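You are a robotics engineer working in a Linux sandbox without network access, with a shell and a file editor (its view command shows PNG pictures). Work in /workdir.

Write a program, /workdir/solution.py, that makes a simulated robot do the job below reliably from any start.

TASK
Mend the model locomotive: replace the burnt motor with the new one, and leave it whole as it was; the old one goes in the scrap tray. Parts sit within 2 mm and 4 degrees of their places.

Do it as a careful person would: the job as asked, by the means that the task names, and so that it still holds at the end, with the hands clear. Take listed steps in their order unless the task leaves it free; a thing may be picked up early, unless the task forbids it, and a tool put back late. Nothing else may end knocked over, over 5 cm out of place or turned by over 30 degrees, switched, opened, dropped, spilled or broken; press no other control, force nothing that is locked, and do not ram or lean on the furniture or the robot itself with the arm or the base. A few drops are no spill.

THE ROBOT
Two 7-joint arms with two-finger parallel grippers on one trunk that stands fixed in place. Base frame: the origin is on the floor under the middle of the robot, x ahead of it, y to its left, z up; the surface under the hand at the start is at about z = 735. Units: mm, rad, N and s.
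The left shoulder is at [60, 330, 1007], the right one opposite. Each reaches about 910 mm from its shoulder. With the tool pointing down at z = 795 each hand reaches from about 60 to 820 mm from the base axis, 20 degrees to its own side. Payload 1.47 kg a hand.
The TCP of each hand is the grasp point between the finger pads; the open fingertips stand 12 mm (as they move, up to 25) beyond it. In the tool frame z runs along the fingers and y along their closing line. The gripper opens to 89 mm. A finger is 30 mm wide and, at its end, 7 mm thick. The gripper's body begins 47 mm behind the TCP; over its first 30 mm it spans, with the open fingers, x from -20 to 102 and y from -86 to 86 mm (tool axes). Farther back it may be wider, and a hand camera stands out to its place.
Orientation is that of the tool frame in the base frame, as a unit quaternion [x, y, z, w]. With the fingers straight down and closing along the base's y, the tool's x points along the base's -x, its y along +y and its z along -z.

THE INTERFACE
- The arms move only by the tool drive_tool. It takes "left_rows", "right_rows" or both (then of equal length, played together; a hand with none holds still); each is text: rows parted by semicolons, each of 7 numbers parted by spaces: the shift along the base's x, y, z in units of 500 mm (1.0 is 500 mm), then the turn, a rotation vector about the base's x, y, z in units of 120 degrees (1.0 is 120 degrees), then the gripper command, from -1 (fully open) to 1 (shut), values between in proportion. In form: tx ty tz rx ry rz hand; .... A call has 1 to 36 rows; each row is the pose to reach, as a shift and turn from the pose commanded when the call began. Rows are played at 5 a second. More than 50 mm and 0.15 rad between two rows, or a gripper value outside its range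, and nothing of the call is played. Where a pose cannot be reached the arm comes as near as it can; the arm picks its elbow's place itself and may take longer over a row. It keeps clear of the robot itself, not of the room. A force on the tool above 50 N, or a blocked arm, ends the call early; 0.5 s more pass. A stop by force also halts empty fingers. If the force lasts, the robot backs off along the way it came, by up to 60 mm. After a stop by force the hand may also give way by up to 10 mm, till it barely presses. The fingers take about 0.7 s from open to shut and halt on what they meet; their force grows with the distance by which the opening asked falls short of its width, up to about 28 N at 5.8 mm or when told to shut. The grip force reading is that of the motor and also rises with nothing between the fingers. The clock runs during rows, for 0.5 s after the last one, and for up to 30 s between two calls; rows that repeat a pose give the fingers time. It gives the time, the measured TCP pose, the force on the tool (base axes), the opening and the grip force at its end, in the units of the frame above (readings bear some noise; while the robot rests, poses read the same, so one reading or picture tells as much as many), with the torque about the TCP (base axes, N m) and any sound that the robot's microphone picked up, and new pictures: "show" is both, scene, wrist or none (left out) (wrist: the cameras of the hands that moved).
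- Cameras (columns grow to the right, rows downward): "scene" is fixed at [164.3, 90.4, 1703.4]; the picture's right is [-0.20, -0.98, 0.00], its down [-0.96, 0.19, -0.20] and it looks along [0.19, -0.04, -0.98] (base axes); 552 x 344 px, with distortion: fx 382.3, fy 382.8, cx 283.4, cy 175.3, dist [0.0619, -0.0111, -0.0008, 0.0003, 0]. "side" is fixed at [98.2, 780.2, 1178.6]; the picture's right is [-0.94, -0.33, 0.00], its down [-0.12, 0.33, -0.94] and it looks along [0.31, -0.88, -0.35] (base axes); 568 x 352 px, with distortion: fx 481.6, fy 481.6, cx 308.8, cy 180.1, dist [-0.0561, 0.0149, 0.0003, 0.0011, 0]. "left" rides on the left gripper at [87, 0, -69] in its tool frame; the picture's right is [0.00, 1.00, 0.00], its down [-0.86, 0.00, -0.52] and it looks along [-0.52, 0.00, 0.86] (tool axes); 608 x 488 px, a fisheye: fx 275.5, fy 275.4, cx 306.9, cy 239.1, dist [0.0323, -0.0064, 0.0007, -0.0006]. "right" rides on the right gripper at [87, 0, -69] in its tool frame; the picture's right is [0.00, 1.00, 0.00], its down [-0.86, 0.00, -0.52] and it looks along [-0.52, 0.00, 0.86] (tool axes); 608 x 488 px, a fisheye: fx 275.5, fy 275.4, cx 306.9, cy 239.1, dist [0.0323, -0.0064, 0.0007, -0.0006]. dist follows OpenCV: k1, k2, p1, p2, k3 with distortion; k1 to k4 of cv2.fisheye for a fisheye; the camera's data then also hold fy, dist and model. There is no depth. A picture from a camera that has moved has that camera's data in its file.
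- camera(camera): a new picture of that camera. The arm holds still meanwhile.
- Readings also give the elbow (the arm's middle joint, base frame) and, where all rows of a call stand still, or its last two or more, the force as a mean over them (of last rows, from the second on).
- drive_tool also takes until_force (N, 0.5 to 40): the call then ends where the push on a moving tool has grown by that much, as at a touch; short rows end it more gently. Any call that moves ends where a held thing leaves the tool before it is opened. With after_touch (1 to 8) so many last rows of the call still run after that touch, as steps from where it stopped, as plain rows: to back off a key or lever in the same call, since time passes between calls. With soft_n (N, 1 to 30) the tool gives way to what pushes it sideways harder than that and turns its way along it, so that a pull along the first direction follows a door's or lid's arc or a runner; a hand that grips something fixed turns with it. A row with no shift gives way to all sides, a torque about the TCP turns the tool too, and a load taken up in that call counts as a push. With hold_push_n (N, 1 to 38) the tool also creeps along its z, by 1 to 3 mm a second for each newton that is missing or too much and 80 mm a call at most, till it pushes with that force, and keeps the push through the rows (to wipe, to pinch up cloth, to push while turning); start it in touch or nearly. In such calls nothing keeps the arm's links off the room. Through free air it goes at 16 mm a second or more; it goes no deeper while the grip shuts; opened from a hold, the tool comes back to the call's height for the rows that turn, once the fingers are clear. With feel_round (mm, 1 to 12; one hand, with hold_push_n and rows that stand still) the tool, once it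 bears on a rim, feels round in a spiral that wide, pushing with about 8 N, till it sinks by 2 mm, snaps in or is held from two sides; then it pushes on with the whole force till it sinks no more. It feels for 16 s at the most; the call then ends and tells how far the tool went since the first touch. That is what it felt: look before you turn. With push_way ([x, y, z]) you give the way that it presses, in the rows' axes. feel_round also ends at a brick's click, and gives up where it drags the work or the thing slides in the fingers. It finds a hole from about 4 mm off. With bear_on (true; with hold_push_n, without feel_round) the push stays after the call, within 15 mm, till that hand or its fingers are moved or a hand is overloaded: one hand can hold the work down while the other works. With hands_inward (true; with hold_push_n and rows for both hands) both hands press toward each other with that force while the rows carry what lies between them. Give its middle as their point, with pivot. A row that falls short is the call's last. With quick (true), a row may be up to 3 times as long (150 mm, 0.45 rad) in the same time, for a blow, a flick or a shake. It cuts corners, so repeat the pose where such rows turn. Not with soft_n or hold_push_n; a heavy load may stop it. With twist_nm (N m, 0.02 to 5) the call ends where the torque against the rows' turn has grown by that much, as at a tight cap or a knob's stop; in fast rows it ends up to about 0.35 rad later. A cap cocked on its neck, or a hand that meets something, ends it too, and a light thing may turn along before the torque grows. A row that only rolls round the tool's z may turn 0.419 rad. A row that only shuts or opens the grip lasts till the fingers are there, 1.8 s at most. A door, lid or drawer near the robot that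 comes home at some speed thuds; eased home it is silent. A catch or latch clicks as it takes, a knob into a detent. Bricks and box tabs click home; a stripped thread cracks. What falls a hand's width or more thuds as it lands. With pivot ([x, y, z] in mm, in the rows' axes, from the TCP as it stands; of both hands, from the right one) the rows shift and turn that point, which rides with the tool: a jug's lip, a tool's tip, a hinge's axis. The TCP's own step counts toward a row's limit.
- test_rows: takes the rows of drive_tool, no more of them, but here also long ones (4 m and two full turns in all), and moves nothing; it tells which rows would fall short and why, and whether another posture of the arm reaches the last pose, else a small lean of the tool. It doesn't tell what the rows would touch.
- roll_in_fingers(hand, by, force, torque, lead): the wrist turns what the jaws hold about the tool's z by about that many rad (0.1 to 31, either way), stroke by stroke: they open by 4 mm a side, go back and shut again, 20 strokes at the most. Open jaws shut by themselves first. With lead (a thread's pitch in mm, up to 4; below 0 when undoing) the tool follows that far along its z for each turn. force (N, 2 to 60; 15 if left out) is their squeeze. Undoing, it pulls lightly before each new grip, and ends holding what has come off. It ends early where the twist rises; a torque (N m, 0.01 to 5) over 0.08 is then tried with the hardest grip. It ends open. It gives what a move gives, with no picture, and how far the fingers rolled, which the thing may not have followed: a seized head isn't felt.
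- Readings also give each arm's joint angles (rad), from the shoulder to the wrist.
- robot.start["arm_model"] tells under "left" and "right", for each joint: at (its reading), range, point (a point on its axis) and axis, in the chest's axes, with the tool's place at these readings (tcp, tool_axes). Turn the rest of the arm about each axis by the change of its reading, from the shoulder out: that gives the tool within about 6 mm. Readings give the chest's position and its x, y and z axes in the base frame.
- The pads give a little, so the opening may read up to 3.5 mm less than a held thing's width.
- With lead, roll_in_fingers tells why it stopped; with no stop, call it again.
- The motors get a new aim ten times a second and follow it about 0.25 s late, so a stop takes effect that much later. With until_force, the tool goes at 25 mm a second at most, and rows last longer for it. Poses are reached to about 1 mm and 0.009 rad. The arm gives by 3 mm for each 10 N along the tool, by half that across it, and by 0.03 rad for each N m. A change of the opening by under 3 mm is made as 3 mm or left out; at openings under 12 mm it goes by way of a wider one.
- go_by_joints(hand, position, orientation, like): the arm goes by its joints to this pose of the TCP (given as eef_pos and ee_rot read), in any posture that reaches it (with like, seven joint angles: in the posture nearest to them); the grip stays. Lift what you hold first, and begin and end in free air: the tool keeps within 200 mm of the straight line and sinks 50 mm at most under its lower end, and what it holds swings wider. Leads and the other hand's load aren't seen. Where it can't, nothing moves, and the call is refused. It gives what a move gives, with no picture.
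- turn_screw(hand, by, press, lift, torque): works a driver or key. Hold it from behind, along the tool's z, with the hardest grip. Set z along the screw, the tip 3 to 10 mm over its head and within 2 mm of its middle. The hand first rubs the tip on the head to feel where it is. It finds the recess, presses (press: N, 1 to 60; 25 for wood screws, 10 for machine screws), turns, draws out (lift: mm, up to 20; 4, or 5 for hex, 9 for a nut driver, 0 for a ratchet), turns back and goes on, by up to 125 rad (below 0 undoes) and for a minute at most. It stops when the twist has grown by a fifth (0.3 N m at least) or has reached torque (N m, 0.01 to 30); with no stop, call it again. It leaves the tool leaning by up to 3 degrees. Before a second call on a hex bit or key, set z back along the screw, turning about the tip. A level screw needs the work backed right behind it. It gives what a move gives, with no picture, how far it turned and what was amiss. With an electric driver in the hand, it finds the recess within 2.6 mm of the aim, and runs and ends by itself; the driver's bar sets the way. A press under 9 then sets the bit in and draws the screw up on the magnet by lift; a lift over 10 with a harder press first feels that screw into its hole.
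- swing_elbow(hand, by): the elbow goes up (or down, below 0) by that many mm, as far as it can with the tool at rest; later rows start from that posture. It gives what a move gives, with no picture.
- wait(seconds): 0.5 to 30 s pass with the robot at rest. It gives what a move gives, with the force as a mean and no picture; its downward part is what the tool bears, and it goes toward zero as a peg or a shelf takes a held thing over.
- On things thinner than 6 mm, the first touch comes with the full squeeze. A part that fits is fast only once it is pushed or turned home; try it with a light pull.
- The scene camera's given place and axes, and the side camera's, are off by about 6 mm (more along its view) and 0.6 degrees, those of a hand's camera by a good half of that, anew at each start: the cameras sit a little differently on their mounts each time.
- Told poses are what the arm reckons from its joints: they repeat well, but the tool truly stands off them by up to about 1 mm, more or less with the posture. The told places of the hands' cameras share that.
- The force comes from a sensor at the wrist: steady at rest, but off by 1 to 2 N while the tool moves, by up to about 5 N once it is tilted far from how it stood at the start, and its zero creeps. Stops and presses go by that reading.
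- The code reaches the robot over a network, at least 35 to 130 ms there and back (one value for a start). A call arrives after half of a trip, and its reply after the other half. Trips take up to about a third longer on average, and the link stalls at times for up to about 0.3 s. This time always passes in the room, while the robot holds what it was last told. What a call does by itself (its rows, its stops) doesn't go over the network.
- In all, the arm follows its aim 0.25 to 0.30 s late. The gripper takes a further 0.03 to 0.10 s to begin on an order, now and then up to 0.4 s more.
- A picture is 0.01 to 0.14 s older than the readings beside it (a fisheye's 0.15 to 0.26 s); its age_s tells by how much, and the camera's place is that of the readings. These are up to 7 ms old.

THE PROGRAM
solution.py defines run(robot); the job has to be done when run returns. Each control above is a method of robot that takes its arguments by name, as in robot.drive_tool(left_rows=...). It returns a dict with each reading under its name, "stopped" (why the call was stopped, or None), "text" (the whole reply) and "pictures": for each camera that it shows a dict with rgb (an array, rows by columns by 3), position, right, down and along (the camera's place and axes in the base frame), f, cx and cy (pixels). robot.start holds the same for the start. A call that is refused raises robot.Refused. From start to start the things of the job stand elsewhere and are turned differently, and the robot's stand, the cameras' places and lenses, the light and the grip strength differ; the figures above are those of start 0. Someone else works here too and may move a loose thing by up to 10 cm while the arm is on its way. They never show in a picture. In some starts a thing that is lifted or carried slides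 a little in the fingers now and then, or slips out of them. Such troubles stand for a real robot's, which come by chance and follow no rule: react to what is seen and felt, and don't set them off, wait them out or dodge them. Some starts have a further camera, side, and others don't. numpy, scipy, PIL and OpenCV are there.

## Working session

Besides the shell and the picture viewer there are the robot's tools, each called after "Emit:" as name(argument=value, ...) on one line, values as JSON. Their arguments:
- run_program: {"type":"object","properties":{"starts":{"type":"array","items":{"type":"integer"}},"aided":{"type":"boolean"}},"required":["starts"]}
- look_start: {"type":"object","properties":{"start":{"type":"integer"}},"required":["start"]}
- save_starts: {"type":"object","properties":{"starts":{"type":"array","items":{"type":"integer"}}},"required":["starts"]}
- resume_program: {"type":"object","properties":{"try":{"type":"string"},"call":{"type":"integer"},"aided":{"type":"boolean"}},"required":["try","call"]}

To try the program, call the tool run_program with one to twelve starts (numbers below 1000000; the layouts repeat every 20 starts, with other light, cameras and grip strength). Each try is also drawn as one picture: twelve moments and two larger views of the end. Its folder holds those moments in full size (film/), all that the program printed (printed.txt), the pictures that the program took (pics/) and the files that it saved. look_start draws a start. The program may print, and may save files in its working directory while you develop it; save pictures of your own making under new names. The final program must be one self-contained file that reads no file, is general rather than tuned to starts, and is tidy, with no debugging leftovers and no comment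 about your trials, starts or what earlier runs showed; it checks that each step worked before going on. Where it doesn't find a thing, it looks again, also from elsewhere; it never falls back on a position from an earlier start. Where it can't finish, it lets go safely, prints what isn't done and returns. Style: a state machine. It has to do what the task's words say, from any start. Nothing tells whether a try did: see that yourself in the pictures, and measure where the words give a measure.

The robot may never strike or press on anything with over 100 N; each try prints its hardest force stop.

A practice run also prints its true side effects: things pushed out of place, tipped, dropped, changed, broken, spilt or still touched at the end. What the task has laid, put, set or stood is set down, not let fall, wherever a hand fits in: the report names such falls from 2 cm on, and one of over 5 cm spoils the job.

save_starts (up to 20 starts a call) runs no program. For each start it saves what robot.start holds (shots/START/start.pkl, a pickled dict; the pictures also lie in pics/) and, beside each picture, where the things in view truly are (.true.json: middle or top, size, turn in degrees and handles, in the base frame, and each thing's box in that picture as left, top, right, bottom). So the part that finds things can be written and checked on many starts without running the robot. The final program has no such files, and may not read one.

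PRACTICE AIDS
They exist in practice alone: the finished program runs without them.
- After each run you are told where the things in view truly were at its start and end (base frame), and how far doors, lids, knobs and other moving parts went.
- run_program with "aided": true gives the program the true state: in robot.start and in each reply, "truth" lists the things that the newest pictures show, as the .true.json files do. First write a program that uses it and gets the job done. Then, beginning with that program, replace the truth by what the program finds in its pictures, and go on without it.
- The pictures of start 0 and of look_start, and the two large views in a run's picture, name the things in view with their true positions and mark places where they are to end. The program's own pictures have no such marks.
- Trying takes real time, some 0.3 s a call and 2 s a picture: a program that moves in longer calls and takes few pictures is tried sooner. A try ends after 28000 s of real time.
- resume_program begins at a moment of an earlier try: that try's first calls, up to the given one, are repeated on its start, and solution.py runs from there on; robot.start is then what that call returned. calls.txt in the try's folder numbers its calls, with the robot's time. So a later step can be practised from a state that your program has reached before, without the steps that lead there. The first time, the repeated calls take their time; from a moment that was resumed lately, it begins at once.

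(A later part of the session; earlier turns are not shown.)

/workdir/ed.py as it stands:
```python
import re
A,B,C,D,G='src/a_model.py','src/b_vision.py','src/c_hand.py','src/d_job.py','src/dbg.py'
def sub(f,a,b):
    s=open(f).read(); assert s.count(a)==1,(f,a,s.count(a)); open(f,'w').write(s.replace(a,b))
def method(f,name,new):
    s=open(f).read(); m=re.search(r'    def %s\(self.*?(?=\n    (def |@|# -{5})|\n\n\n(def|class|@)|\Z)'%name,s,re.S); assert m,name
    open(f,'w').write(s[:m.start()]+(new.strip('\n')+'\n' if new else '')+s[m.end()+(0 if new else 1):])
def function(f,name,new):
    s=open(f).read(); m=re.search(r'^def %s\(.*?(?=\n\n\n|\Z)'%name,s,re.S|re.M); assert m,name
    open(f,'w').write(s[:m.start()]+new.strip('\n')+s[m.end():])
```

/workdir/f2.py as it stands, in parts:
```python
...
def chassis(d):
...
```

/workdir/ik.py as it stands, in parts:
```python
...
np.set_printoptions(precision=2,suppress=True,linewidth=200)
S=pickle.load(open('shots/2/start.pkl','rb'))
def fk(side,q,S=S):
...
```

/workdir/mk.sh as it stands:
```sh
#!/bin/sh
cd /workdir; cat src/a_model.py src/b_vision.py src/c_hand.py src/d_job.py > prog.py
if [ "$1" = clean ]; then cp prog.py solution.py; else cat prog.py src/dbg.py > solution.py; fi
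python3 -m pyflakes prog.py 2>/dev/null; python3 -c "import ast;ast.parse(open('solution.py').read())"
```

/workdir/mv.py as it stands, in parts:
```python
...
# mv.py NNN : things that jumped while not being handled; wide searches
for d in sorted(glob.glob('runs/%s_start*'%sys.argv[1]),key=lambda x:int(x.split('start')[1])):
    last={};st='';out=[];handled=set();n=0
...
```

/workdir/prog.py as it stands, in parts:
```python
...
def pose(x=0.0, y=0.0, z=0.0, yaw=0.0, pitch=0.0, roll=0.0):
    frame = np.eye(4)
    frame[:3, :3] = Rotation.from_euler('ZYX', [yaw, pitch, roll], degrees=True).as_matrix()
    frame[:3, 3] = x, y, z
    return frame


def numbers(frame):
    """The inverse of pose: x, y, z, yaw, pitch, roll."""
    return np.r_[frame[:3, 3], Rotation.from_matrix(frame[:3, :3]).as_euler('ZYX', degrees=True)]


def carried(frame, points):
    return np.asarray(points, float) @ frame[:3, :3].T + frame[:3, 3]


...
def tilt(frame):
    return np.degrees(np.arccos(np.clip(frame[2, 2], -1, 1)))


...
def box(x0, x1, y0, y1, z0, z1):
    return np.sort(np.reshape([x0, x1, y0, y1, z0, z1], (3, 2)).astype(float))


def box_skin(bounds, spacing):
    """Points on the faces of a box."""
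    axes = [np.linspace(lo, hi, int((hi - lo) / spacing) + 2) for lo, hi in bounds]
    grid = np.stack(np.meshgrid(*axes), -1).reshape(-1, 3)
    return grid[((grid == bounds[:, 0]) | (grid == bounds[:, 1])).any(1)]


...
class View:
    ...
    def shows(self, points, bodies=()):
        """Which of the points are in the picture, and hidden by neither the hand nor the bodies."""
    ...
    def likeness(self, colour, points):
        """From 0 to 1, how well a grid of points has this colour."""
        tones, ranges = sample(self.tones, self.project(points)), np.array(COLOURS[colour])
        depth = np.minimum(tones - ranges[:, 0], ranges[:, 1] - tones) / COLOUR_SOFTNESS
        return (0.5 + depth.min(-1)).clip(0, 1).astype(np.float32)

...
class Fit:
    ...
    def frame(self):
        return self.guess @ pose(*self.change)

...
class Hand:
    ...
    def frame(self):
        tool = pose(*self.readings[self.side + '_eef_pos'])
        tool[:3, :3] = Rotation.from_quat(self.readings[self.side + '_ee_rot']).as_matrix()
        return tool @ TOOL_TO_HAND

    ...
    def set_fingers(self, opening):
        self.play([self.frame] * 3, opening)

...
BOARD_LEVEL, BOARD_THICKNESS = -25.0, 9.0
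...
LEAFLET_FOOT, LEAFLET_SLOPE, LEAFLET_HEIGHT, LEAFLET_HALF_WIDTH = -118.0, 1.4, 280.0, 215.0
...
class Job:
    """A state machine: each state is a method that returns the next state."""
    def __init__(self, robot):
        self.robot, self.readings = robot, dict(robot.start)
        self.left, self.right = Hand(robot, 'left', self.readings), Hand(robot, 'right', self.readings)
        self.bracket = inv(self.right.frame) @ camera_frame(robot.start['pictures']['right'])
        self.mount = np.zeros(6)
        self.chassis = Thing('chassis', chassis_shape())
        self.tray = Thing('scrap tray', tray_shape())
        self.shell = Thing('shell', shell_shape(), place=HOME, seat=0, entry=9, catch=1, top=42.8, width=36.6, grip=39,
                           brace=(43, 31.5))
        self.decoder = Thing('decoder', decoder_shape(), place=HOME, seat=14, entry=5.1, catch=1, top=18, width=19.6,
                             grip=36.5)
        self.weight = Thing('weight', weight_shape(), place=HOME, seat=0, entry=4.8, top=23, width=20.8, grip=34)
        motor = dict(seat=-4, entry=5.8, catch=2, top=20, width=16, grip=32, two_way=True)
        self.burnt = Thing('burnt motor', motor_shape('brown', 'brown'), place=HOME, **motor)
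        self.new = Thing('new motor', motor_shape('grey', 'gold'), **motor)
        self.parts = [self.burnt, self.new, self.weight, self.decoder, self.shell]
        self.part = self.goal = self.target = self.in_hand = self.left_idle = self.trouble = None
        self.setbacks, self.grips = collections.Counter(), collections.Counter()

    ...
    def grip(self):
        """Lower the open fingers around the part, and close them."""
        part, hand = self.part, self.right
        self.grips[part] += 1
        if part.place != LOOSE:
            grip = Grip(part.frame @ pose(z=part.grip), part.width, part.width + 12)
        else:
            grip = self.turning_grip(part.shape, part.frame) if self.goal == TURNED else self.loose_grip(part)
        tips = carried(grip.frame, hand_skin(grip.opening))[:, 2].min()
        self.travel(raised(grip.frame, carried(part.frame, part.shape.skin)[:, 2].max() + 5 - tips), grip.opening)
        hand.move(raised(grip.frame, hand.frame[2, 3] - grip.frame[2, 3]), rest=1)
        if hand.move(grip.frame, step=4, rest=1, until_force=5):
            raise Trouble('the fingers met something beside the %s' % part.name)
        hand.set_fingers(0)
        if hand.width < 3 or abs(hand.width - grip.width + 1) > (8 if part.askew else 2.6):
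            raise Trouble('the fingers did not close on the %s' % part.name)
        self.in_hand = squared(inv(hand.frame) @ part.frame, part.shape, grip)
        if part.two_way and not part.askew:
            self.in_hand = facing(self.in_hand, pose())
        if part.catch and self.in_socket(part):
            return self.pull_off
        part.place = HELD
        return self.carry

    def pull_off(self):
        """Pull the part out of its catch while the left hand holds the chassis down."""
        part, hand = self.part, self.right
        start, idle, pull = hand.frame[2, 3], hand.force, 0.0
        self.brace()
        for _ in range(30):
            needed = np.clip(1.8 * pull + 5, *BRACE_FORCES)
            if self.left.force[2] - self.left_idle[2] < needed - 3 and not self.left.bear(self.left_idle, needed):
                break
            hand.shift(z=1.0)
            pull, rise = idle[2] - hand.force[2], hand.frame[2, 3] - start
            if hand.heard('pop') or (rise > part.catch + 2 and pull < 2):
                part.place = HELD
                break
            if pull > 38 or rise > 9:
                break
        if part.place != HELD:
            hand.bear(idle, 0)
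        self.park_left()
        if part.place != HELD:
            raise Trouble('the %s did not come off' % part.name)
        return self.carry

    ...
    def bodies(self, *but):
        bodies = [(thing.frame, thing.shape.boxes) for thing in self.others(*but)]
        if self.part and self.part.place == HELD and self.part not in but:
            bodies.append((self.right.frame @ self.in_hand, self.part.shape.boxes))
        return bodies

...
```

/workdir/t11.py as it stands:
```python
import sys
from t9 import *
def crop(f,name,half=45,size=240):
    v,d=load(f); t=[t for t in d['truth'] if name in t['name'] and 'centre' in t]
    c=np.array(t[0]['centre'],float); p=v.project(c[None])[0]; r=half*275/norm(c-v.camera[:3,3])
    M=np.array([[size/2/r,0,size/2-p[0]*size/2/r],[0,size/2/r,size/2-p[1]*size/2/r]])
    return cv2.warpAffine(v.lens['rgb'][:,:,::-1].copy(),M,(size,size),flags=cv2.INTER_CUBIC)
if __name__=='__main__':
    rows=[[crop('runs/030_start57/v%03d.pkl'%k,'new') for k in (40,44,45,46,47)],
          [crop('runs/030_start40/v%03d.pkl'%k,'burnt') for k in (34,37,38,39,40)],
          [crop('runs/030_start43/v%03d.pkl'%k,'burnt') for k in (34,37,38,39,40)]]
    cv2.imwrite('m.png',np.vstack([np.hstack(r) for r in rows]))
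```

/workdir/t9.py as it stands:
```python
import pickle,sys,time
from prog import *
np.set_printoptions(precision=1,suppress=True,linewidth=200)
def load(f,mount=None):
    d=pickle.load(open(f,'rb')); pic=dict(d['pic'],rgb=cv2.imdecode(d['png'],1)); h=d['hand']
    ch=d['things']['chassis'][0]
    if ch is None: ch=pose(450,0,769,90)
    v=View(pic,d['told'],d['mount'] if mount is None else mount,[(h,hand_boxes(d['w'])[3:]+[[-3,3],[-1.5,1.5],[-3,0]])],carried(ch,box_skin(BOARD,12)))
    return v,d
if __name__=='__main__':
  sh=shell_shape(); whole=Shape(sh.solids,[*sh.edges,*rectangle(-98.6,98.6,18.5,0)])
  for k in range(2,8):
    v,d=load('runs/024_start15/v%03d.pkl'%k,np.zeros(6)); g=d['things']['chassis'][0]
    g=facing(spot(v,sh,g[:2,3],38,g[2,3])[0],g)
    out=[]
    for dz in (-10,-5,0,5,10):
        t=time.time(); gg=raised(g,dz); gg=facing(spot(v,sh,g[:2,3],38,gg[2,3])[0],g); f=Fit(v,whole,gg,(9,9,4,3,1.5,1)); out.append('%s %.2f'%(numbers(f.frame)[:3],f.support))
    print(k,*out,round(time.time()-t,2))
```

```bash
cd /workdir && for s in 62 64; do grep -m1 -B4 "TROUBLE grip" runs/032_start$s/log.txt | cut -c1-170; done; grep -m1 -B12 "TROUBLE carry some" runs/032_start60/log.txt | cut -c1-170
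cat > t13.py <<'E'
import sys
from t11 import *
ims=[crop('runs/%s/v%03d.pkl'%(a.split(':')[0],int(a.split(':')[1])),a.split(':')[2],90,320) for a in sys.argv[1:]]
while len(ims)%4: ims.append(ims[0]*0)
cv2.imwrite('m.png',np.vstack([np.hstack(ims[i:i+4]) for i in range(0,len(ims),4)]))
E
python3 t13.py 032_start62:25:burnt 032_start64:57:new 032_start60:82:new 032_start63:200:decoder
```

```text
    180 r n1 [ 358.9   24.   808.5 -178.1   -0.     0.1] e [ 0.1 -0.  -0.4 -0.1 -0.   0.1] F [ 0.  -0.2  0.3] T [0.03, 0.0, 0.0] w 72.1 L0.7 
    181 r n4 [ 359.3   24.   792.5 -177.7   -0.     0.1] e [-0.3  0.   0.5  0.3 -0.   0.1] F [ 0.  -0.1  0.4] T [0.03, 0.0, -0.01] w 72.1 L0.7  until_force
    182 r n2 [ 359.2   24.   792.6 -178.2   -0.     0.1] e [-0.2  0.   0.1 -0.2 -0.   0.1] F [0.  0.  0.3] T [0.01, 0.0, -0.01] w 72.1 L0.6 
    183 r n6 [ 359.7   24.3  786.7 -178.1    0.1   -0.5] e [-0.7 -0.3 10.4 -0.1  0.1 -0.5] F [ 0.  -0.4  2. ] T [0.08, 0.03, 0.01] w 72.1 L0.7 stopped in row 5 (right han
TROUBLE grip the fingers met something beside the burnt motor
    304 r n1 [ 358.2  -44.1  816.9 -232.8   -0.1    0.1] e [ 0.4 -0.3 -0.4  0.2 -0.1  0.1] F [-0.7 -0.5 -0.3] T [0.06, -0.12, 0.0] w 33.9 L0.6 
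    305 r n2 [ 358.2  -45.4  809.3 -233.3   -0.1    0.1] e [-0.6  0.5 -0.8 -0.3 -0.1  0.1] F [-0.7 -0.4 -0.6] T [0.05, -0.11, -0.01] w 33.9 L0.4  until_force
    306 r n2 [ 358.2  -44.3  810.3 -232.8    0.5   -0.1] e [ 0.2 -0.2  1.   0.2  0.5 -0.1] F [-0.6 -0.6 -0.3] T [0.08, -0.11, 0.0] w 33.9 L0.5 
    307 r n9 [ 358.6  -44.5  793.6 -232.8   -0.1   -0.1] e [-0.2 -0.4 14.3  0.2 -0.1 -0.1] F [-1.5 -1.2  1.9] T [0.06, -0.17, -0.01] w 33.9 L0.5 stopped in row 7 (right h
TROUBLE grip the fingers met something beside the new motor
STATE grip new motor t=641.2 J 1.6 0.4 -0.8 2.1 0.4 0.8 1.0 | -0.3 0.1 -0.2 2.2 0.9 1.6 -2.5 mount 
    387 r n5 [ 500.2    1.2  815.7 -203.8    0.     0.1] e [-0.  -1.   0.3  0.2  0.   0.1] F [0.3 0.5 0.4] T [-0.05, 0.03, 0.0] w 40.8 L-0.2 
    388 r n1 [ 500.1   -0.6  814.5 -204.4    0.1    0.1] e [-0.7  0.7 -0.9 -0.4  0.1  0.1] F [0.2 0.2 0.3] T [-0.02, 0.03, 0.0] w 40.8 L-0.1 
    389 r n3 [ 499.2    0.3  801.1 -203.9    0.2    0.2] e [0.5 0.2 0.1 0.1 0.2 0.2] F [0.2 0.2 0.4] T [-0.03, 0.03, 0.0] w 40.8 L-0.1  until_force
    390 r n2 [ 500.1   -0.1  801.4 -203.9   -0.4   -0.4] e [-0.4  0.2  0.3  0.1 -0.4 -0.4] F [0.2 0.3 0.4] T [-0.04, 0.04, 0.0] w 40.8 L-0.2 
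    391 r n6 [ 499.8    0.9  785.3 -204.4    0.2    0.2] e [ 0.2 -0.5  0.  -0.4  0.2  0.2] F [0.4 0.3 0.5] T [-0.04, 0.05, 0.0] w 40.8 L-0.4  until_force
    392 r n3 [ 499.7    0.9  785.4 -204.4    0.2    0.2] e [ 0.1  0.   0.1  0.   0.  -0. ] F [0.2 0.3 0.6] T [-0.05, 0.02, 0.0] w 22.1 L-0.4 
STATE carry new motor t=649.4 J 1.3 0.7 -0.7 1.9 0.6 0.8 0.7 | -0.3 0.1 -0.2 2.2 0.9 1.6 -2.5 mount 
    393 r n3 [ 500.2    1.3  823.3 -204.3    0.1    0.1] e [-0.3 -0.6  0.2  0.  -0.  -0.1] F [0.2 0.5 0.1] T [-0.08, 0.01, -0.01] w 22.1 L-0.5 
    394 r n16 [ 432.4 -218.4  822.5 -179.4    0.1   -0.1] e [ 1.3  0.5 -0.6  0.1 -0.  -0.1] F [ 0.2  0.3 -0.3] T [-0.05, 0.02, 0.0] w 22.1 L0.1 
    395 r n1 [ 434.2 -217.6  823.6 -179.4    0.1   -0.1] e [-0.5 -0.2  0.5  0.1 -0.  -0.1] F [ 0.2  0.4 -0.3] T [-0.06, 0.02, 0.0] w 22.1 L-0.1 
    396 r n9 [ 434.4 -218.   785.  -179.4    0.6    0.1] e [-0.7  0.2  2.   0.1  0.4  0.1] F [0.3 0.  0.4] T [0.0, 0.02, 0.0] w 22.1 L-0.2 stopped in row 9 (right hand): 
TROUBLE carry something is in the way
```

View /workdir/m.png

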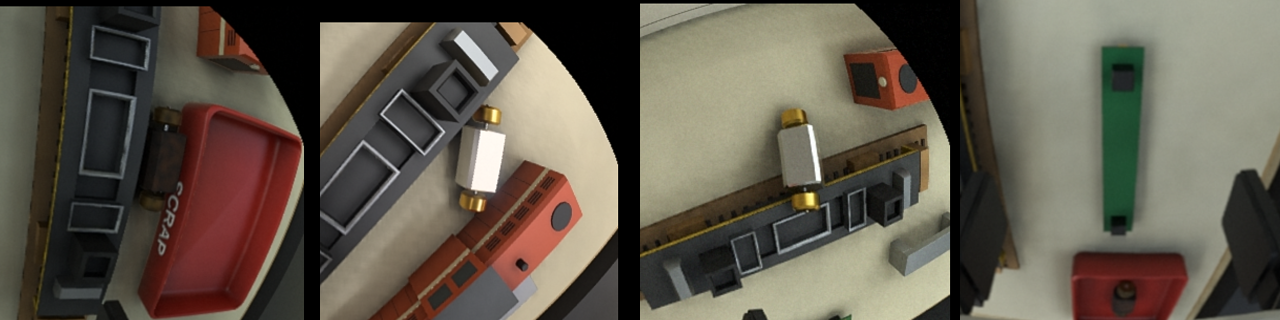

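```bash
cd /workdir
grep -A14 -m1 "STATE grip decoder" runs/032_start63/log.txt | cut -c1-150; sed -n 640,656p runs/032_start63/log.txt | cut -c1-150; grep -B9 "^    442 r" runs/032_start63/log.txt | cut -c1-150; grep -B6 "^    506 r" runs/032_start63/log.txt | cut -c1-150
```

```text
STATE grip decoder t=170.1 J 0.6 0.2 0.2 2.3 -0.0 0.7 2.3 | -0.2 -0.1 -0.3 2.4 0.9 1.5 -2.5 mount 
    91 r n1 [ 398.5  -35.4  831.  -269.5    0.     0. ] e [-0.1  0.1 -0.5  0.2  0.   0. ] F [0.  0.2 0.4] T [-0.04, 0.0, -0.01] w 31.6 L-0.5 
    92 r n2 [ 398.5  -35.3  831.  -269.5    0.     0. ] e [0.  0.1 0.  0.2 0.  0. ] F [0.  0.1 0.3] T [-0.02, 0.0, -0.01] w 31.6 L-0.5 
    93 r n4 [ 398.7  -35.1  819.  -269.5    0.     0. ] e [ 0.2 -0.1 -0.2  0.2  0.   0. ] F [ 0.3 -0.1  0.7] T [0.01, 0.05, 0.0] w 31.6 L-0.3  until_f
    94 r n3 [ 398.8  -35.1  820.  -270.     0.     0. ] e [-0.  -0.1  1.  -0.5  0.   0. ] F [-0.1  0.   2.2] T [0.02, 0.01, 0.0] w 18.9 L-0.4 
STATE pull_off decoder t=175.9 J 0.6 0.2 0.2 2.3 -0.0 0.7 2.3 | -0.2 -0.1 -0.3 2.4 0.9 1.5 -2.5 mount 
    95 l n8 [397.6 109.3 818.9  90.5  62.2   0.4] e [-0.4  0.2 -0.2  0.1  0.2  0.2] F [ 0.1  0.1 -0.3] T [-0.04, 0.0, -0.03] w 38.7 L-0.3 
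    96 l n10 [398.6  26.8 799.1  90.2  61.6  -0.2] e [-0.8 -0.3 -0.5 -0.1 -0.4 -0. ] F [ 0.2  0.2 -0.6] T [-0.09, 0.01, -0.04] w 38.7 L-0.6  until_for
    97 l n3 [399.   27.7 799.1  90.2  61.6  -0.2] e [ 0.4 -0.4  0.8  0.   0.   0. ] F [ 0.3  0.1 -0.4] T [-0.06, 0.01, -0.06] w 25.6 L-0.4 
    98 l n3 [399.   27.7 799.2  90.2  61.6  -0.2] e [-0.1  0.1  0.   0.   0.   0. ] F [ 0.2  0.  -0.3] T [-0.04, 0.01, -0.04] w 25.6 L-0.3 
    99 l n3 [399.   27.7 799.2  90.2  61.6  -0.2] e [0. 0. 0. 0. 0. 0.] F [ 0.1  0.2 -0.3] T [-0.05, 0.0, -0.04] w 25.6 L-0.3 
    100 l n7 [399.6  28.  794.1  90.3  61.8  -0. ] e [-4.2 -0.6  2.6  0.   0.2  0.1] F [0.4 0.3 0.3] T [-0.04, -0.03, -0.03] w 25.6 L0.3 stopped in ro
    101 l n3 [399.5  28.  794.1  90.1  61.9  -0.1] e [-2.2  0.2  1.1 -0.1  0.1  0.2] F [-1.2  1.3  4.4] T [-0.11, 0.03, -0.02] w 25.6 L4.4 
    102 l n3 [399.6  28.  794.   90.   62.1  -0.3] e [-2.  -0.6  0.6 -0.   0.2 -0.2] F [-0.9  1.2  8.6] T [-0.15, 0.1, -0.06] w 25.6 L8.6 
    103 r n3 [ 398.5  -35.   820.9 -270.     0.    -0.2] e [ 0.1  0.2 -0.2  0.   0.  -0.2] F [ 0.2 -0.2  0.1] T [0.03, -0.08, 0.02] w 18.9 L8.5 
    374 r n6 [ 244.5  -97.   775.8 -252.     0.2    0. ] e [ 0.1 -0.3  0.1 -0.1  0.2  0. ] F [ 0.5 -0.3 -0.8] T [0.07, 0.04, 0.0] w 29.6 L-0.7  until_
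    375 r n3 [ 244.6  -97.   775.9 -252.     0.2    0. ] e [-0.  -0.1  0.1  0.   0.   0. ] F [ 0.6 -0.3 -0.7] T [0.09, 0.01, 0.01] w 16.0 L-0.6 
STATE carry new motor t=651.1 J 0.7 -0.1 0.2 2.9 0.1 0.4 2.1 | -0.2 -0.1 -0.3 2.4 0.9 1.5 -2.5 mount 
    376 r n4 [ 244.5  -97.1  823.8 -252.     0.2    0. ] e [-0.1  0.1  0.1  0.   0.  -0. ] F [ 0.1  0.  -1.4] T [0.01, 0.0, -0.01] w 16.0 L-0.7 
    378 r n4 [ 346.8  -55.6  873.2 -264.     0.2    0. ] e [-0.2 -0.1  0.3  0.   0.   0. ] F [ 0.8  0.  -0.7] T [0.02, 0.1, 0.0] w 26.0 L-0.4 
    379 r n4 [ 346.9  -55.5  873.2 -264.     0.2    0. ] e [ 0.1 -0.1  0.   0.   0.   0. ] F [ 0.7  0.  -0.7] T [0.01, 0.08, 0.0] w 0.0 L-0.4  show
DROP new motor home at (array([-57. , 142.9, -16.7]), 'yaw', 114.0, 'tilt', 90) call 379
TROUBLE carry the right hand was stopped: the held thing left the tool (hook)
STATE recover new motor t=658.7 J 0.7 -0.1 0.1 2.4 0.0 0.8 2.2 | -0.2 -0.1 -0.3 2.4 0.9 1.5 -2.5 mount 
    380 l n1 [397.4 299.4 943.4  90.2  62.    0.3] e [ 0.2  0.  -0.2 -0.  -0.   0.3] F [ 0.   0.1 -0.6] T [-0.08, -0.01, -0.04] w 45.6 L-0.6 
    381 r n3 [ 346.6  -55.2  908.7 -264.     0.1   -0.1] e [ 0.4  0.3  0.5 -0.  -0.1 -0.1] F [ 0.2 -0.2 -0.6] T [0.05, -0.01, 0.0] w 0.0 L-0.4 
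STATE survey new motor t=660.9 J 0.7 -0.2 0.1 2.4 0.0 0.9 2.2 | -0.2 -0.1 -0.3 2.4 0.9 1.5 -2.5 mount [-0.6 -1.4 -7.6  0.3  0.2 -0.1]
    382 r n6 [ 346.9  -55.7  998.4 -264.     0.2    0. ] e [-0.5 -0.2 -0.3  0.   0.1  0.1] F [ 0.4 -0.4 -1. ] T [0.08, 0.04, -0.01] w 0.0 L-0.2 
    383 r n2 [ 379.2  -85.5  998.5 -269.9    0.2    0. ] e [ 0.1 -0.3 -0.2 -0.1  0.2  0. ] F [ 0.2 -0.4 -0.3] T [0.09, 0.01, 0.0] w 0.0 L-0.4 
    384 r n4 [ 379.1  -85.5  998.6 -269.8    0.1   -0.1] e [-0.   0.1  0.1  0.1 -0.1 -0.1] F [ 0.1 -0.3 -0.3] T [0.06, -0.01, 0.0] w 0.0 L-0.3  show
  TRUTH new[256, -93, 752] y114.0 t90 bridge[254, -3, 755] y-90.0 t0 decoder[320, -34, 753] y-88.0 t180 shell[471, -103, 765] y-91.0 t0 burnt[284, 130
  SPOT v77 h25 r340 [281.6 129.4 743.7 -90. ] 0.68
STATE grip new motor t=754.1 J 1.1 -0.6 -0.3 3.1 -0.2 0.7 1.1 | -0.2 -0.1 -0.3 2.4 0.9 1.5 -2.5 mount 
    435 r n15 [ 302.6 -141.6  814.2  -90.3  -20.2   -0.1] e [-0.  -0.4  0.1 -0.3 -0.2 -0.2] F [ 0.5 -0.3 -0.6] T [0.02, 0.02, -0.02] w 68.8 L-0.6 
    436 r n1 [ 303.3 -142.1  813.9  -89.9  -19.7    0.2] e [ 0.4  0.3 -0.4  0.1  0.3  0.2] F [ 0.2 -0.2 -0.9] T [-0.01, -0.02, -0.01] w 68.8 L-0.8 
    437 r n6 [ 302.8 -141.1  788.1  -89.9  -20.1   -0.1] e [-0.3 -0.2  0.7  0.1 -0.1 -0.1] F [ 0.3 -0.1 -0.6] T [-0.01, 0.0, -0.02] w 68.8 L-0.6  unti
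    438 r n2 [ 302.7 -141.3  788.2  -89.9  -20.1   -0.1] e [-0.3 -0.3  0.2  0.1 -0.1 -0.1] F [ 0.3 -0.2 -0.5] T [0.02, 0.0, -0.02] w 68.8 L-0.5 
    439 r n6 [ 303.  -142.5  771.1  -89.9  -20.     0.1] e [ 0.8  0.  -0.4  0.1  0.   0.1] F [ 0.3 -0.2 -0.5] T [0.02, 0.01, -0.01] w 68.8 L-0.6  unti
    440 r n3 [ 303.1 -142.3  771.3  -89.9  -19.9    0.2] e [-0.1  0.1  0.3 -0.   0.1  0.1] F [-0.3 -1.   2.6] T [-0.05, -0.02, -0.03] w 54.0 L-0.7 
STATE carry new motor t=764.9 J 1.4 0.1 -0.6 2.6 -0.3 0.7 -0.5 | -0.2 -0.1 -0.3 2.4 0.9 1.5 -2.5 mount 
    441 r n1 [ 303.1 -142.5  783.8  -89.9  -19.7    0.2] e [ 0.2 -0.  -0.1 -0.   0.2  0. ] F [ 0.6  0.2 -1.2] T [-0.03, 0.04, -0.03] w 54.0 L-0.6 
    442 r n11 [ 303.1 -153.4  784.7  -90.1   19.7    0.2] e [ -6.8   0.1 -11.   -0.1 -42.4   0.2] F [ 0.1  0.2 -0.3] T [0.01, -0.02, 0.01] w 0.0 L-0.1
    501 r n6 [ 303.8 -142.7  786.7  -90.2  -20.1   -0.1] e [ 0.7  0.8 -1.1 -0.1 -0.1 -0.1] F [ 0.1 -0.3 -0.2] T [0.04, -0.03, 0.0] w 68.0 L-0.5  until
    502 r n2 [ 302.1 -141.3  786.8  -89.6  -20.1   -0.2] e [-0.3 -0.9  0.2  0.4 -0.1 -0. ] F [-0.3 -0.3 -0.7] T [0.01, -0.08, 0.02] w 68.0 L-0.5 
    503 r n5 [ 303.5 -141.4  772.2  -90.3  -19.6    0.1] e [ 0.1  0.5  1.  -0.3  0.4  0. ] F [ 0.2 -0.2 -0.5] T [0.01, -0.02, -0.01] w 68.0 L-0.7  unt
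    504 r n3 [ 303.1 -141.6  771.2  -90.3  -19.7    0.2] e [-0.1 -0.4 -1.  -0.  -0.1  0.1] F [-0.2 -0.3 -0.2] T [0.02, -0.05, 0.0] w 54.0 L-0.7 
STATE carry new motor t=875.4 J 2.0 0.2 -1.2 2.6 -0.1 0.7 -0.6 | -0.2 -0.1 -0.3 2.4 0.9 1.5 -2.5 mount 
    505 r n1 [ 302.5 -141.1  784.4  -90.3  -19.6    0.1] e [-0.4 -0.6  0.5  0.   0.1 -0.1] F [ 0.1 -0.4 -1.3] T [0.04, -0.02, 0.0] w 54.0 L-0.8 
    506 r n11 [ 303.2 -162.1  783.8  -90.1   47.8    0.1] e [ -1.6   0.2  -3.7  -0.  -14.5   0.1] F [-0.4  0.4 -0.3] T [0.02, -0.07, -0.05] w 0.0 L-0.
```

```bash
cd /workdir
python3 - <<'E'
from ed import *
# force zero before the fingers close
sub(D,'''        hand.set_fingers(0)
        if hand.width < 3''','''        self.idle = hand.force
        hand.set_fingers(0)
        if hand.width < 3''')
sub(D,"start, idle, pull = hand.frame[2, 3], hand.force, 0.0","start, idle, pull = hand.frame[2, 3], self.idle, 0.0")
sub(D,"self.in_hand = self.left_idle = self.trouble = None","self.in_hand = self.idle = self.left_idle = self.trouble = None")
E
cat > smp.py <<'E'
import glob,re,ast,pickle
from t9 import *
def samples(*runs):
    out=[]
    for r in runs:
        for d in sorted(glob.glob('runs/%s_start*'%r)):
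            last=None
            for l in open(d+'/log.txt'):
                m=re.match(r'SAMPLE (.*?) (\d+) (\d+) (\{.*\}) call (\d+)(?: guess (.*))?',l)
                if m:
                    t=ast.literal_eval(m.group(4)); key=(m.group(1),t['centre'],t['tilt'])
                    if key!=last: out.append(dict(dir=d,name=m.group(1),first=int(m.group(2)),last=int(m.group(3)),truth=t,call=int(m.group(5)),guess=m.group(6) and ast.literal_eval(m.group(6))))
                    last=key
    return out
class FakeRobot:
    start=pickle.load(open('shots/2/start.pkl','rb')); Refused=RuntimeError
def job_of(s):
    views=[];
    for k in range(s['first'],s['last']+1):
        v,d=load('%s/v%03d.pkl'%(s['dir'],k)); views.append(v)
        if k==s['first']: d0=d
    job=Job(FakeRobot)
    for t in [job.chassis,job.tray,*job.parts]: t.frame,t.place=d0['things'][t.name]
    job.part=next(p for p in job.parts if p.name==s['name']); job.part.askew=True
    if job.part.frame is None: job.part.frame=pose(*s['truth']['centre'])
    return job,views
def err(s,part,f):
    t=s['truth']; n=numbers(f); m=carried(f,part.shape.middle)
    return '%-11s %s:%-3d d%s yaw%+4.0f pitch%+4.0f roll%+4.0f tilt%4.0f/%3d'%(s['name'],s['dir'][5:].replace('_start','/'),s['first'],(m-t['centre']).round().astype(int),(n[3]-t['yaw']+90)%180-90,n[4],n[5],tilt(f),t['tilt'])
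E
cat > fin.py <<'E'
from smp import *
import prog

class Cloud:
    """How well each place in a region has each of a shape's colours, in all views at once."""
    def __init__(self, views, shape, region, limits, cell, bodies, free):
        self.shape, self.region, self.cell = shape, region @ pose(*limits[:, 0]), cell
        index = np.moveaxis(np.indices(np.ceil(np.ptp(limits, axis=1) / cell).astype(int)), 0, -1)
        self.size = np.array(index.shape[:3])
        points = carried(self.region, index * cell)
        self.points = points.reshape(-1, 3)
        is_free = free(self.points)
        colours = sorted({c for c, _ in shape.solids} - {'slate'})
        likes = {c: np.array([v.likeness(c, points.reshape(len(points), -1, 3)).ravel() for v in views]) for c in colours}
        some = is_free & (np.max([l.max(0) for l in likes.values()], 0) > 0.3)
        seen = np.ones((len(views), len(self.points)), bool)
        for k, v in enumerate(views): seen[k, some] = v.shows(self.points[some], bodies)
        self.volumes = {c: (np.where(seen, 0.1 + 0.9 * likes[c], 0.45).prod(0) ** (1 / len(views)) - 0.1) / 0.9 * is_free for c in colours}
        rng = np.random.default_rng(0)
        self.probes = {}
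        for c in colours:
            boxes = np.array([b for n, b in shape.solids if n == c]); ext = np.ptp(boxes, axis=2)
            pick = rng.choice(len(boxes), 48, p=ext.prod(1) / ext.prod(1).sum())
            self.probes[c] = boxes[pick].mean(2) + (ext[pick] - 1).clip(min=0) * rng.uniform(-0.5, 0.5, (48, 3))
        halo = box_skin(shape.hull + (-5, 5), 3)
        self.halo = halo[rng.choice(len(halo), 80, replace=False)]

    def scores(self, poses):
        R = Rotation.from_euler('ZYX', poses[:, 3:], degrees=True).as_matrix()
        to = inv(self.region)
        R = to[:3, :3] @ R; T = carried(to, poses[:, :3])
        def cells(points):
            idx = np.rint((np.einsum('nij,kj->nki', R, points - self.shape.middle) + T[:, None]) / self.cell).astype(int)
            return np.ravel_multi_index(np.moveaxis(idx, -1, 0), self.size, mode='clip')
        halo = cells(self.halo)
        return np.mean([v[cells(self.probes[c])].mean(1) - v[halo].mean(1) for c, v in self.volumes.items()], 0)

    def best(self):
        rng = np.random.default_rng(0); N = 6000
        w = sum(v ** 4 / (v ** 4).sum().clip(min=1e-9) for v in self.volumes.values()) + 1e-12
        angles = np.c_[rng.uniform(-90, 90, N), rng.normal(0, 18, N), 90 * rng.integers(-1, 3, N)]
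        probes = np.vstack(list(self.probes.values())) - self.shape.middle
        at = self.points[rng.choice(len(w), N, p=w / w.sum())] - Rotation.from_euler('ZYX', angles, degrees=True).apply(probes[rng.integers(len(probes), size=N)])
        poses = np.c_[at, angles]
        for spread in np.geomspace(5, 0.7, 8):
            top = poses[np.argsort(-self.scores(poses))[:150]]
            poses = np.vstack([top, np.repeat(top, 12, 0) + rng.normal(0, spread, (1800, 6)) * (1, 1, 1, *[70 / self.shape.length] * 2, 0)])
        sc = self.scores(poses); p = poses[sc.argmax()]
        return pose(*p) @ pose(*-self.shape.middle), sc.max()

def free_fn(job):
    terrain = job.terrain(0, job.part); C = job.chassis.frame
    def free(points):
        cells, levels = terrain.cells(points); loc = carried(inv(C), points)
        on_board = (abs(loc[:, 0]) < 265) & (loc[:, 1] < 200)
        return (levels > np.maximum(terrain.heights[cells] - 4, np.where(on_board, BOARD_LEVEL, BOARD_LEVEL - 9))) & (loc[:, 1] > LEAFLET_FOOT - 3)
    return free
if __name__=='__main__':
  for s in samples(*sys.argv[1].split(',')):
    if len(sys.argv)>2 and sys.argv[2] not in s['name']: continue
    job,views=job_of(s); part=job.part; C=job.chassis.frame; t0=time.time()
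    f,sc=Cloud(views[:3],part.shape,C,box(-290,290,-130,240,-37,50),3.5,job.bodies(part),free_fn(job)).best()
    d=carried(f,part.shape.middle)-s['truth']['centre']
    c=carried(inv(C),np.array(s['truth']['centre'])+np.random.uniform(-6,6,3)); r=part.shape.length/2+30
    f2,sc2=Cloud(views[3:],part.shape,C,box(c[0]-r,c[0]+r,c[1]-r,c[1]+r,-37,60),1.5,job.bodies(part),free_fn(job)).best()
    print(err(s,part,f2),'%.2f'%sc2,'| rough',d.round().astype(int),'%.2f %.1fs'%(sc,time.time()-t0),flush=True)
E
./mk.sh; python3 fin.py 031,032 2>&1 | cut -c1-140
```

```text
burnt motor 031/60:20  d[-3  0  2] yaw  +0 pitch  -1 roll+180 tilt 179/  3 0.90 | rough [0 2 2] 0.88 2.7s
burnt motor 031/60:28  d[-1  0 -1] yaw  +3 pitch  -8 roll+180 tilt 172/ 16 0.82 | rough [ 33 -23   0] 0.75 3.1s
burnt motor 031/61:20  d[-1 -1  0] yaw  +1 pitch  -0 roll+180 tilt 180/ 90 0.87 | rough [ 0  1 -1] 0.69 2.4s
new motor   031/61:29  d[-1  0  3] yaw  +3 pitch  +1 roll  +0 tilt   1/ 90 0.83 | rough [1 0 3] 0.60 2.0s
new motor   031/61:36  d[-1  0  1] yaw  +3 pitch  +4 roll  -0 tilt   4/ 90 0.85 | rough [0 0 4] 0.56 1.8s
new motor   031/61:43  d[-1 -1  3] yaw  +3 pitch  +3 roll  -0 tilt   3/180 0.73 | rough [ 0 -3  3] 0.56 1.8s
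new motor   031/61:50  d[-1  1  4] yaw  -1 pitch  -5 roll+180 tilt 175/ 90 0.37 | rough [-49  40   4] 0.58 1.8s
new motor   031/61:57  d[-1  0  2] yaw  +2 pitch  +4 roll+180 tilt 176/  0 0.70 | rough [-1  1  1] 0.52 1.8s
new motor   031/61:66  d[-1 -1  3] yaw  -2 pitch  +7 roll+180 tilt 173/180 0.69 | rough [ 0 -1  2] 0.80 2.1s
new motor   031/61:73  d[0 0 4] yaw  +3 pitch  +4 roll  -0 tilt   4/180 0.74 | rough [0 1 2] 0.55 1.8s
new motor   031/61:80  d[-1 -1  2] yaw  +5 pitch  +2 roll  +0 tilt   2/ 90 0.83 | rough [-2  0 -1] 0.65 1.9s
new motor   031/61:87  d[-1 -1  2] yaw  +3 pitch  +3 roll  +0 tilt   3/  0 0.71 | rough [-2  0 -2] 0.45 1.8s
new motor   031/61:96  d[-1  0  1] yaw  +1 pitch  +6 roll+180 tilt 174/  0 0.69 | rough [-1  0 -2] 0.49 1.8s
burnt motor 032/60:20  d[-1  0  3] yaw  +3 pitch  -3 roll+180 tilt 177/180 0.91 | rough [ 16 -76  11] 0.58 2.0s
burnt motor 032/60:28  d[-2  0  4] yaw  +1 pitch  +1 roll  +0 tilt   1/143 0.82 | rough [ -2 -13   2] 0.59 2.1s
burnt motor 032/60:36  d[-1  1  2] yaw  +3 pitch  +2 roll  -0 tilt   2/ 90 0.92 | rough [-2 -1  0] 0.62 1.6s
new motor   032/60:45  d[-1  0  3] yaw  -1 pitch  +3 roll+180 tilt 177/  0 0.68 | rough [-1 -1  3] 0.68 2.7s
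new motor   032/60:54  d[0 0 2] yaw  -0 pitch  -4 roll+180 tilt 176/ 90 0.80 | rough [ 0 -1  5] 0.78 2.7s
new motor   032/60:61  d[0 0 4] yaw  +3 pitch  +1 roll  +0 tilt   1/ 90 0.80 | rough [0 0 3] 0.70 2.4s
new motor   032/60:68  d[0 1 2] yaw  -3 pitch  +7 roll+180 tilt 173/  0 0.64 | rough [ 1  0 -1] 0.61 2.4s
new motor   032/60:77  d[ 1 -1  3] yaw  +1 pitch +34 roll  +0 tilt  34/127 0.58 | rough [-110 -106   14] 0.42 2.8s
burnt motor 032/62:20  d[0 2 6] yaw  +2 pitch  -3 roll+180 tilt 177/ 90 0.74 | rough [1 0 2] 0.83 2.6s
shell       032/63:11  d[  1 -30   5] yaw  -3 pitch -13 roll+180 tilt 167/  0 0.43 | rough [ 14 -45   2] 0.47 4.0s
burnt motor 032/63:28  d[ 2 -1  2] yaw  -3 pitch  +1 roll+180 tilt 179/ 90 0.90 | rough [ 100 -196   35] 0.66 2.3s
burnt motor 032/63:36  d[1 1 1] yaw  +3 pitch  +6 roll -90 tilt  90/ 90 0.86 | rough [  52 -217   34] 0.65 2.4s
burnt motor 032/63:44  d[-1  0  3] yaw  +4 pitch  -9 roll+180 tilt 171/ 90 0.86 | rough [  90 -246   34] 0.66 2.1s
burnt motor 032/63:52  d[0 1 1] yaw  +2 pitch  +0 roll -90 tilt  90/ 90 0.87 | rough [-1 -2  2] 0.95 1.7s
new motor   032/63:60  d[0 0 3] yaw  +1 pitch  +2 roll+180 tilt 178/  0 0.69 | rough [ 0 -1  0] 0.61 2.1s
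new motor   032/63:69  d[1 1 2] yaw  -1 pitch  +1 roll+180 tilt 179/  0 0.66 | rough [1 0 4] 0.68 2.1s
new motor   032/63:80  d[0 0 4] yaw  -1 pitch  +2 roll  +0 tilt   2/ 90 0.82 | rough [ 0 -1  3] 0.85 2.3s
new motor   032/63:87  d[ 0 -1  4] yaw  +2 pitch  +1 roll  +0 tilt   1/ 90 0.81 | rough [-1  0  0] 0.63 1.8s
new motor   032/63:97  d[0 0 3] yaw  +2 pitch  +2 roll  +0 tilt   2/ 90 0.87 | rough [-1  0  1] 0.79 1.9s
new motor   032/63:104 d[0 0 3] yaw  -1 pitch  +3 roll  +0 tilt   3/ 90 0.86 | rough [-1  1  0] 0.67 1.9s
new motor   032/63:114 d[1 0 3] yaw  -2 pitch  +2 roll  -0 tilt   2/ 90 0.78 | rough [1 0 1] 0.74 1.9s
new motor   032/63:121 d[-1  1  2] yaw  -1 pitch  +4 roll+180 tilt 176/  0 0.67 | rough [0 1 0] 0.61 1.8s
new motor   032/63:132 d[-2  0  2] yaw  -2 pitch  +5 roll+180 tilt 175/  0 0.65 | rough [-1  0 -1] 0.61 2.0s
new motor   032/63:139 d[1 0 2] yaw  -1 pitch  -5 roll+180 tilt 175/  0 0.69 | rough [3 0 3] 0.63 2.0s
weight      032/63:153 d[1 1 4] yaw  +1 pitch  -0 roll +90 tilt  90/ 90 0.64 | rough [1 1 9] 0.75 2.4s
weight      032/63:160 d[-1  1 10] yaw  +0 pitch  -3 roll +90 tilt  90/ 90 0.57 | rough [0 1 2] 0.76 1.7s
weight      032/63:167 d[-16   3   2] yaw  -3 pitch  -1 roll+180 tilt 179/180 0.60 | rough [1 2 2] 0.83 2.3s
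weight      032/63:174 d[-2 -1  8] yaw  -1 pitch  -4 roll -90 tilt  90/ 90 0.62 | rough [ 0 -1  5] 0.80 1.7s
weight      032/63:181 d[-3 -2  2] yaw  -3 pitch  -6 roll  +0 tilt   6/  0 0.70 | rough [-1 -2  3] 0.76 2.3s
decoder     032/63:196 d[ 1 -7 -5] yaw  -1 pitch  -3 roll  +0 tilt   3/180 0.41 | rough [ 0 -6 -1] 0.44 3.4s
burnt motor 032/64:20  d[-4  0  1] yaw  -5 pitch  +2 roll+180 tilt 178/  0 0.80 | rough [ 4 -5 -1] 0.67 2.7s
burnt motor 032/64:28  d[-3  1  2] yaw  -1 pitch  -6 roll+180 tilt 174/  0 0.81 | rough [-2  0  2] 0.67 2.9s
burnt motor 032/64:36  d[-1  0  2] yaw  +2 pitch  -3 roll+180 tilt 177/  0 0.79 | rough [0 0 1] 0.67 3.0s
burnt motor 032/64:44  d[0 1 1] yaw  +1 pitch  -0 roll  -0 tilt   0/  0 0.90 | rough [-2  3  0] 0.88 2.0s
new motor   032/64:52  d[1 1 5] yaw  -1 pitch  -6 roll  +0 tilt   6/ 90 0.73 | rough [2 1 2] 0.77 2.9s
```

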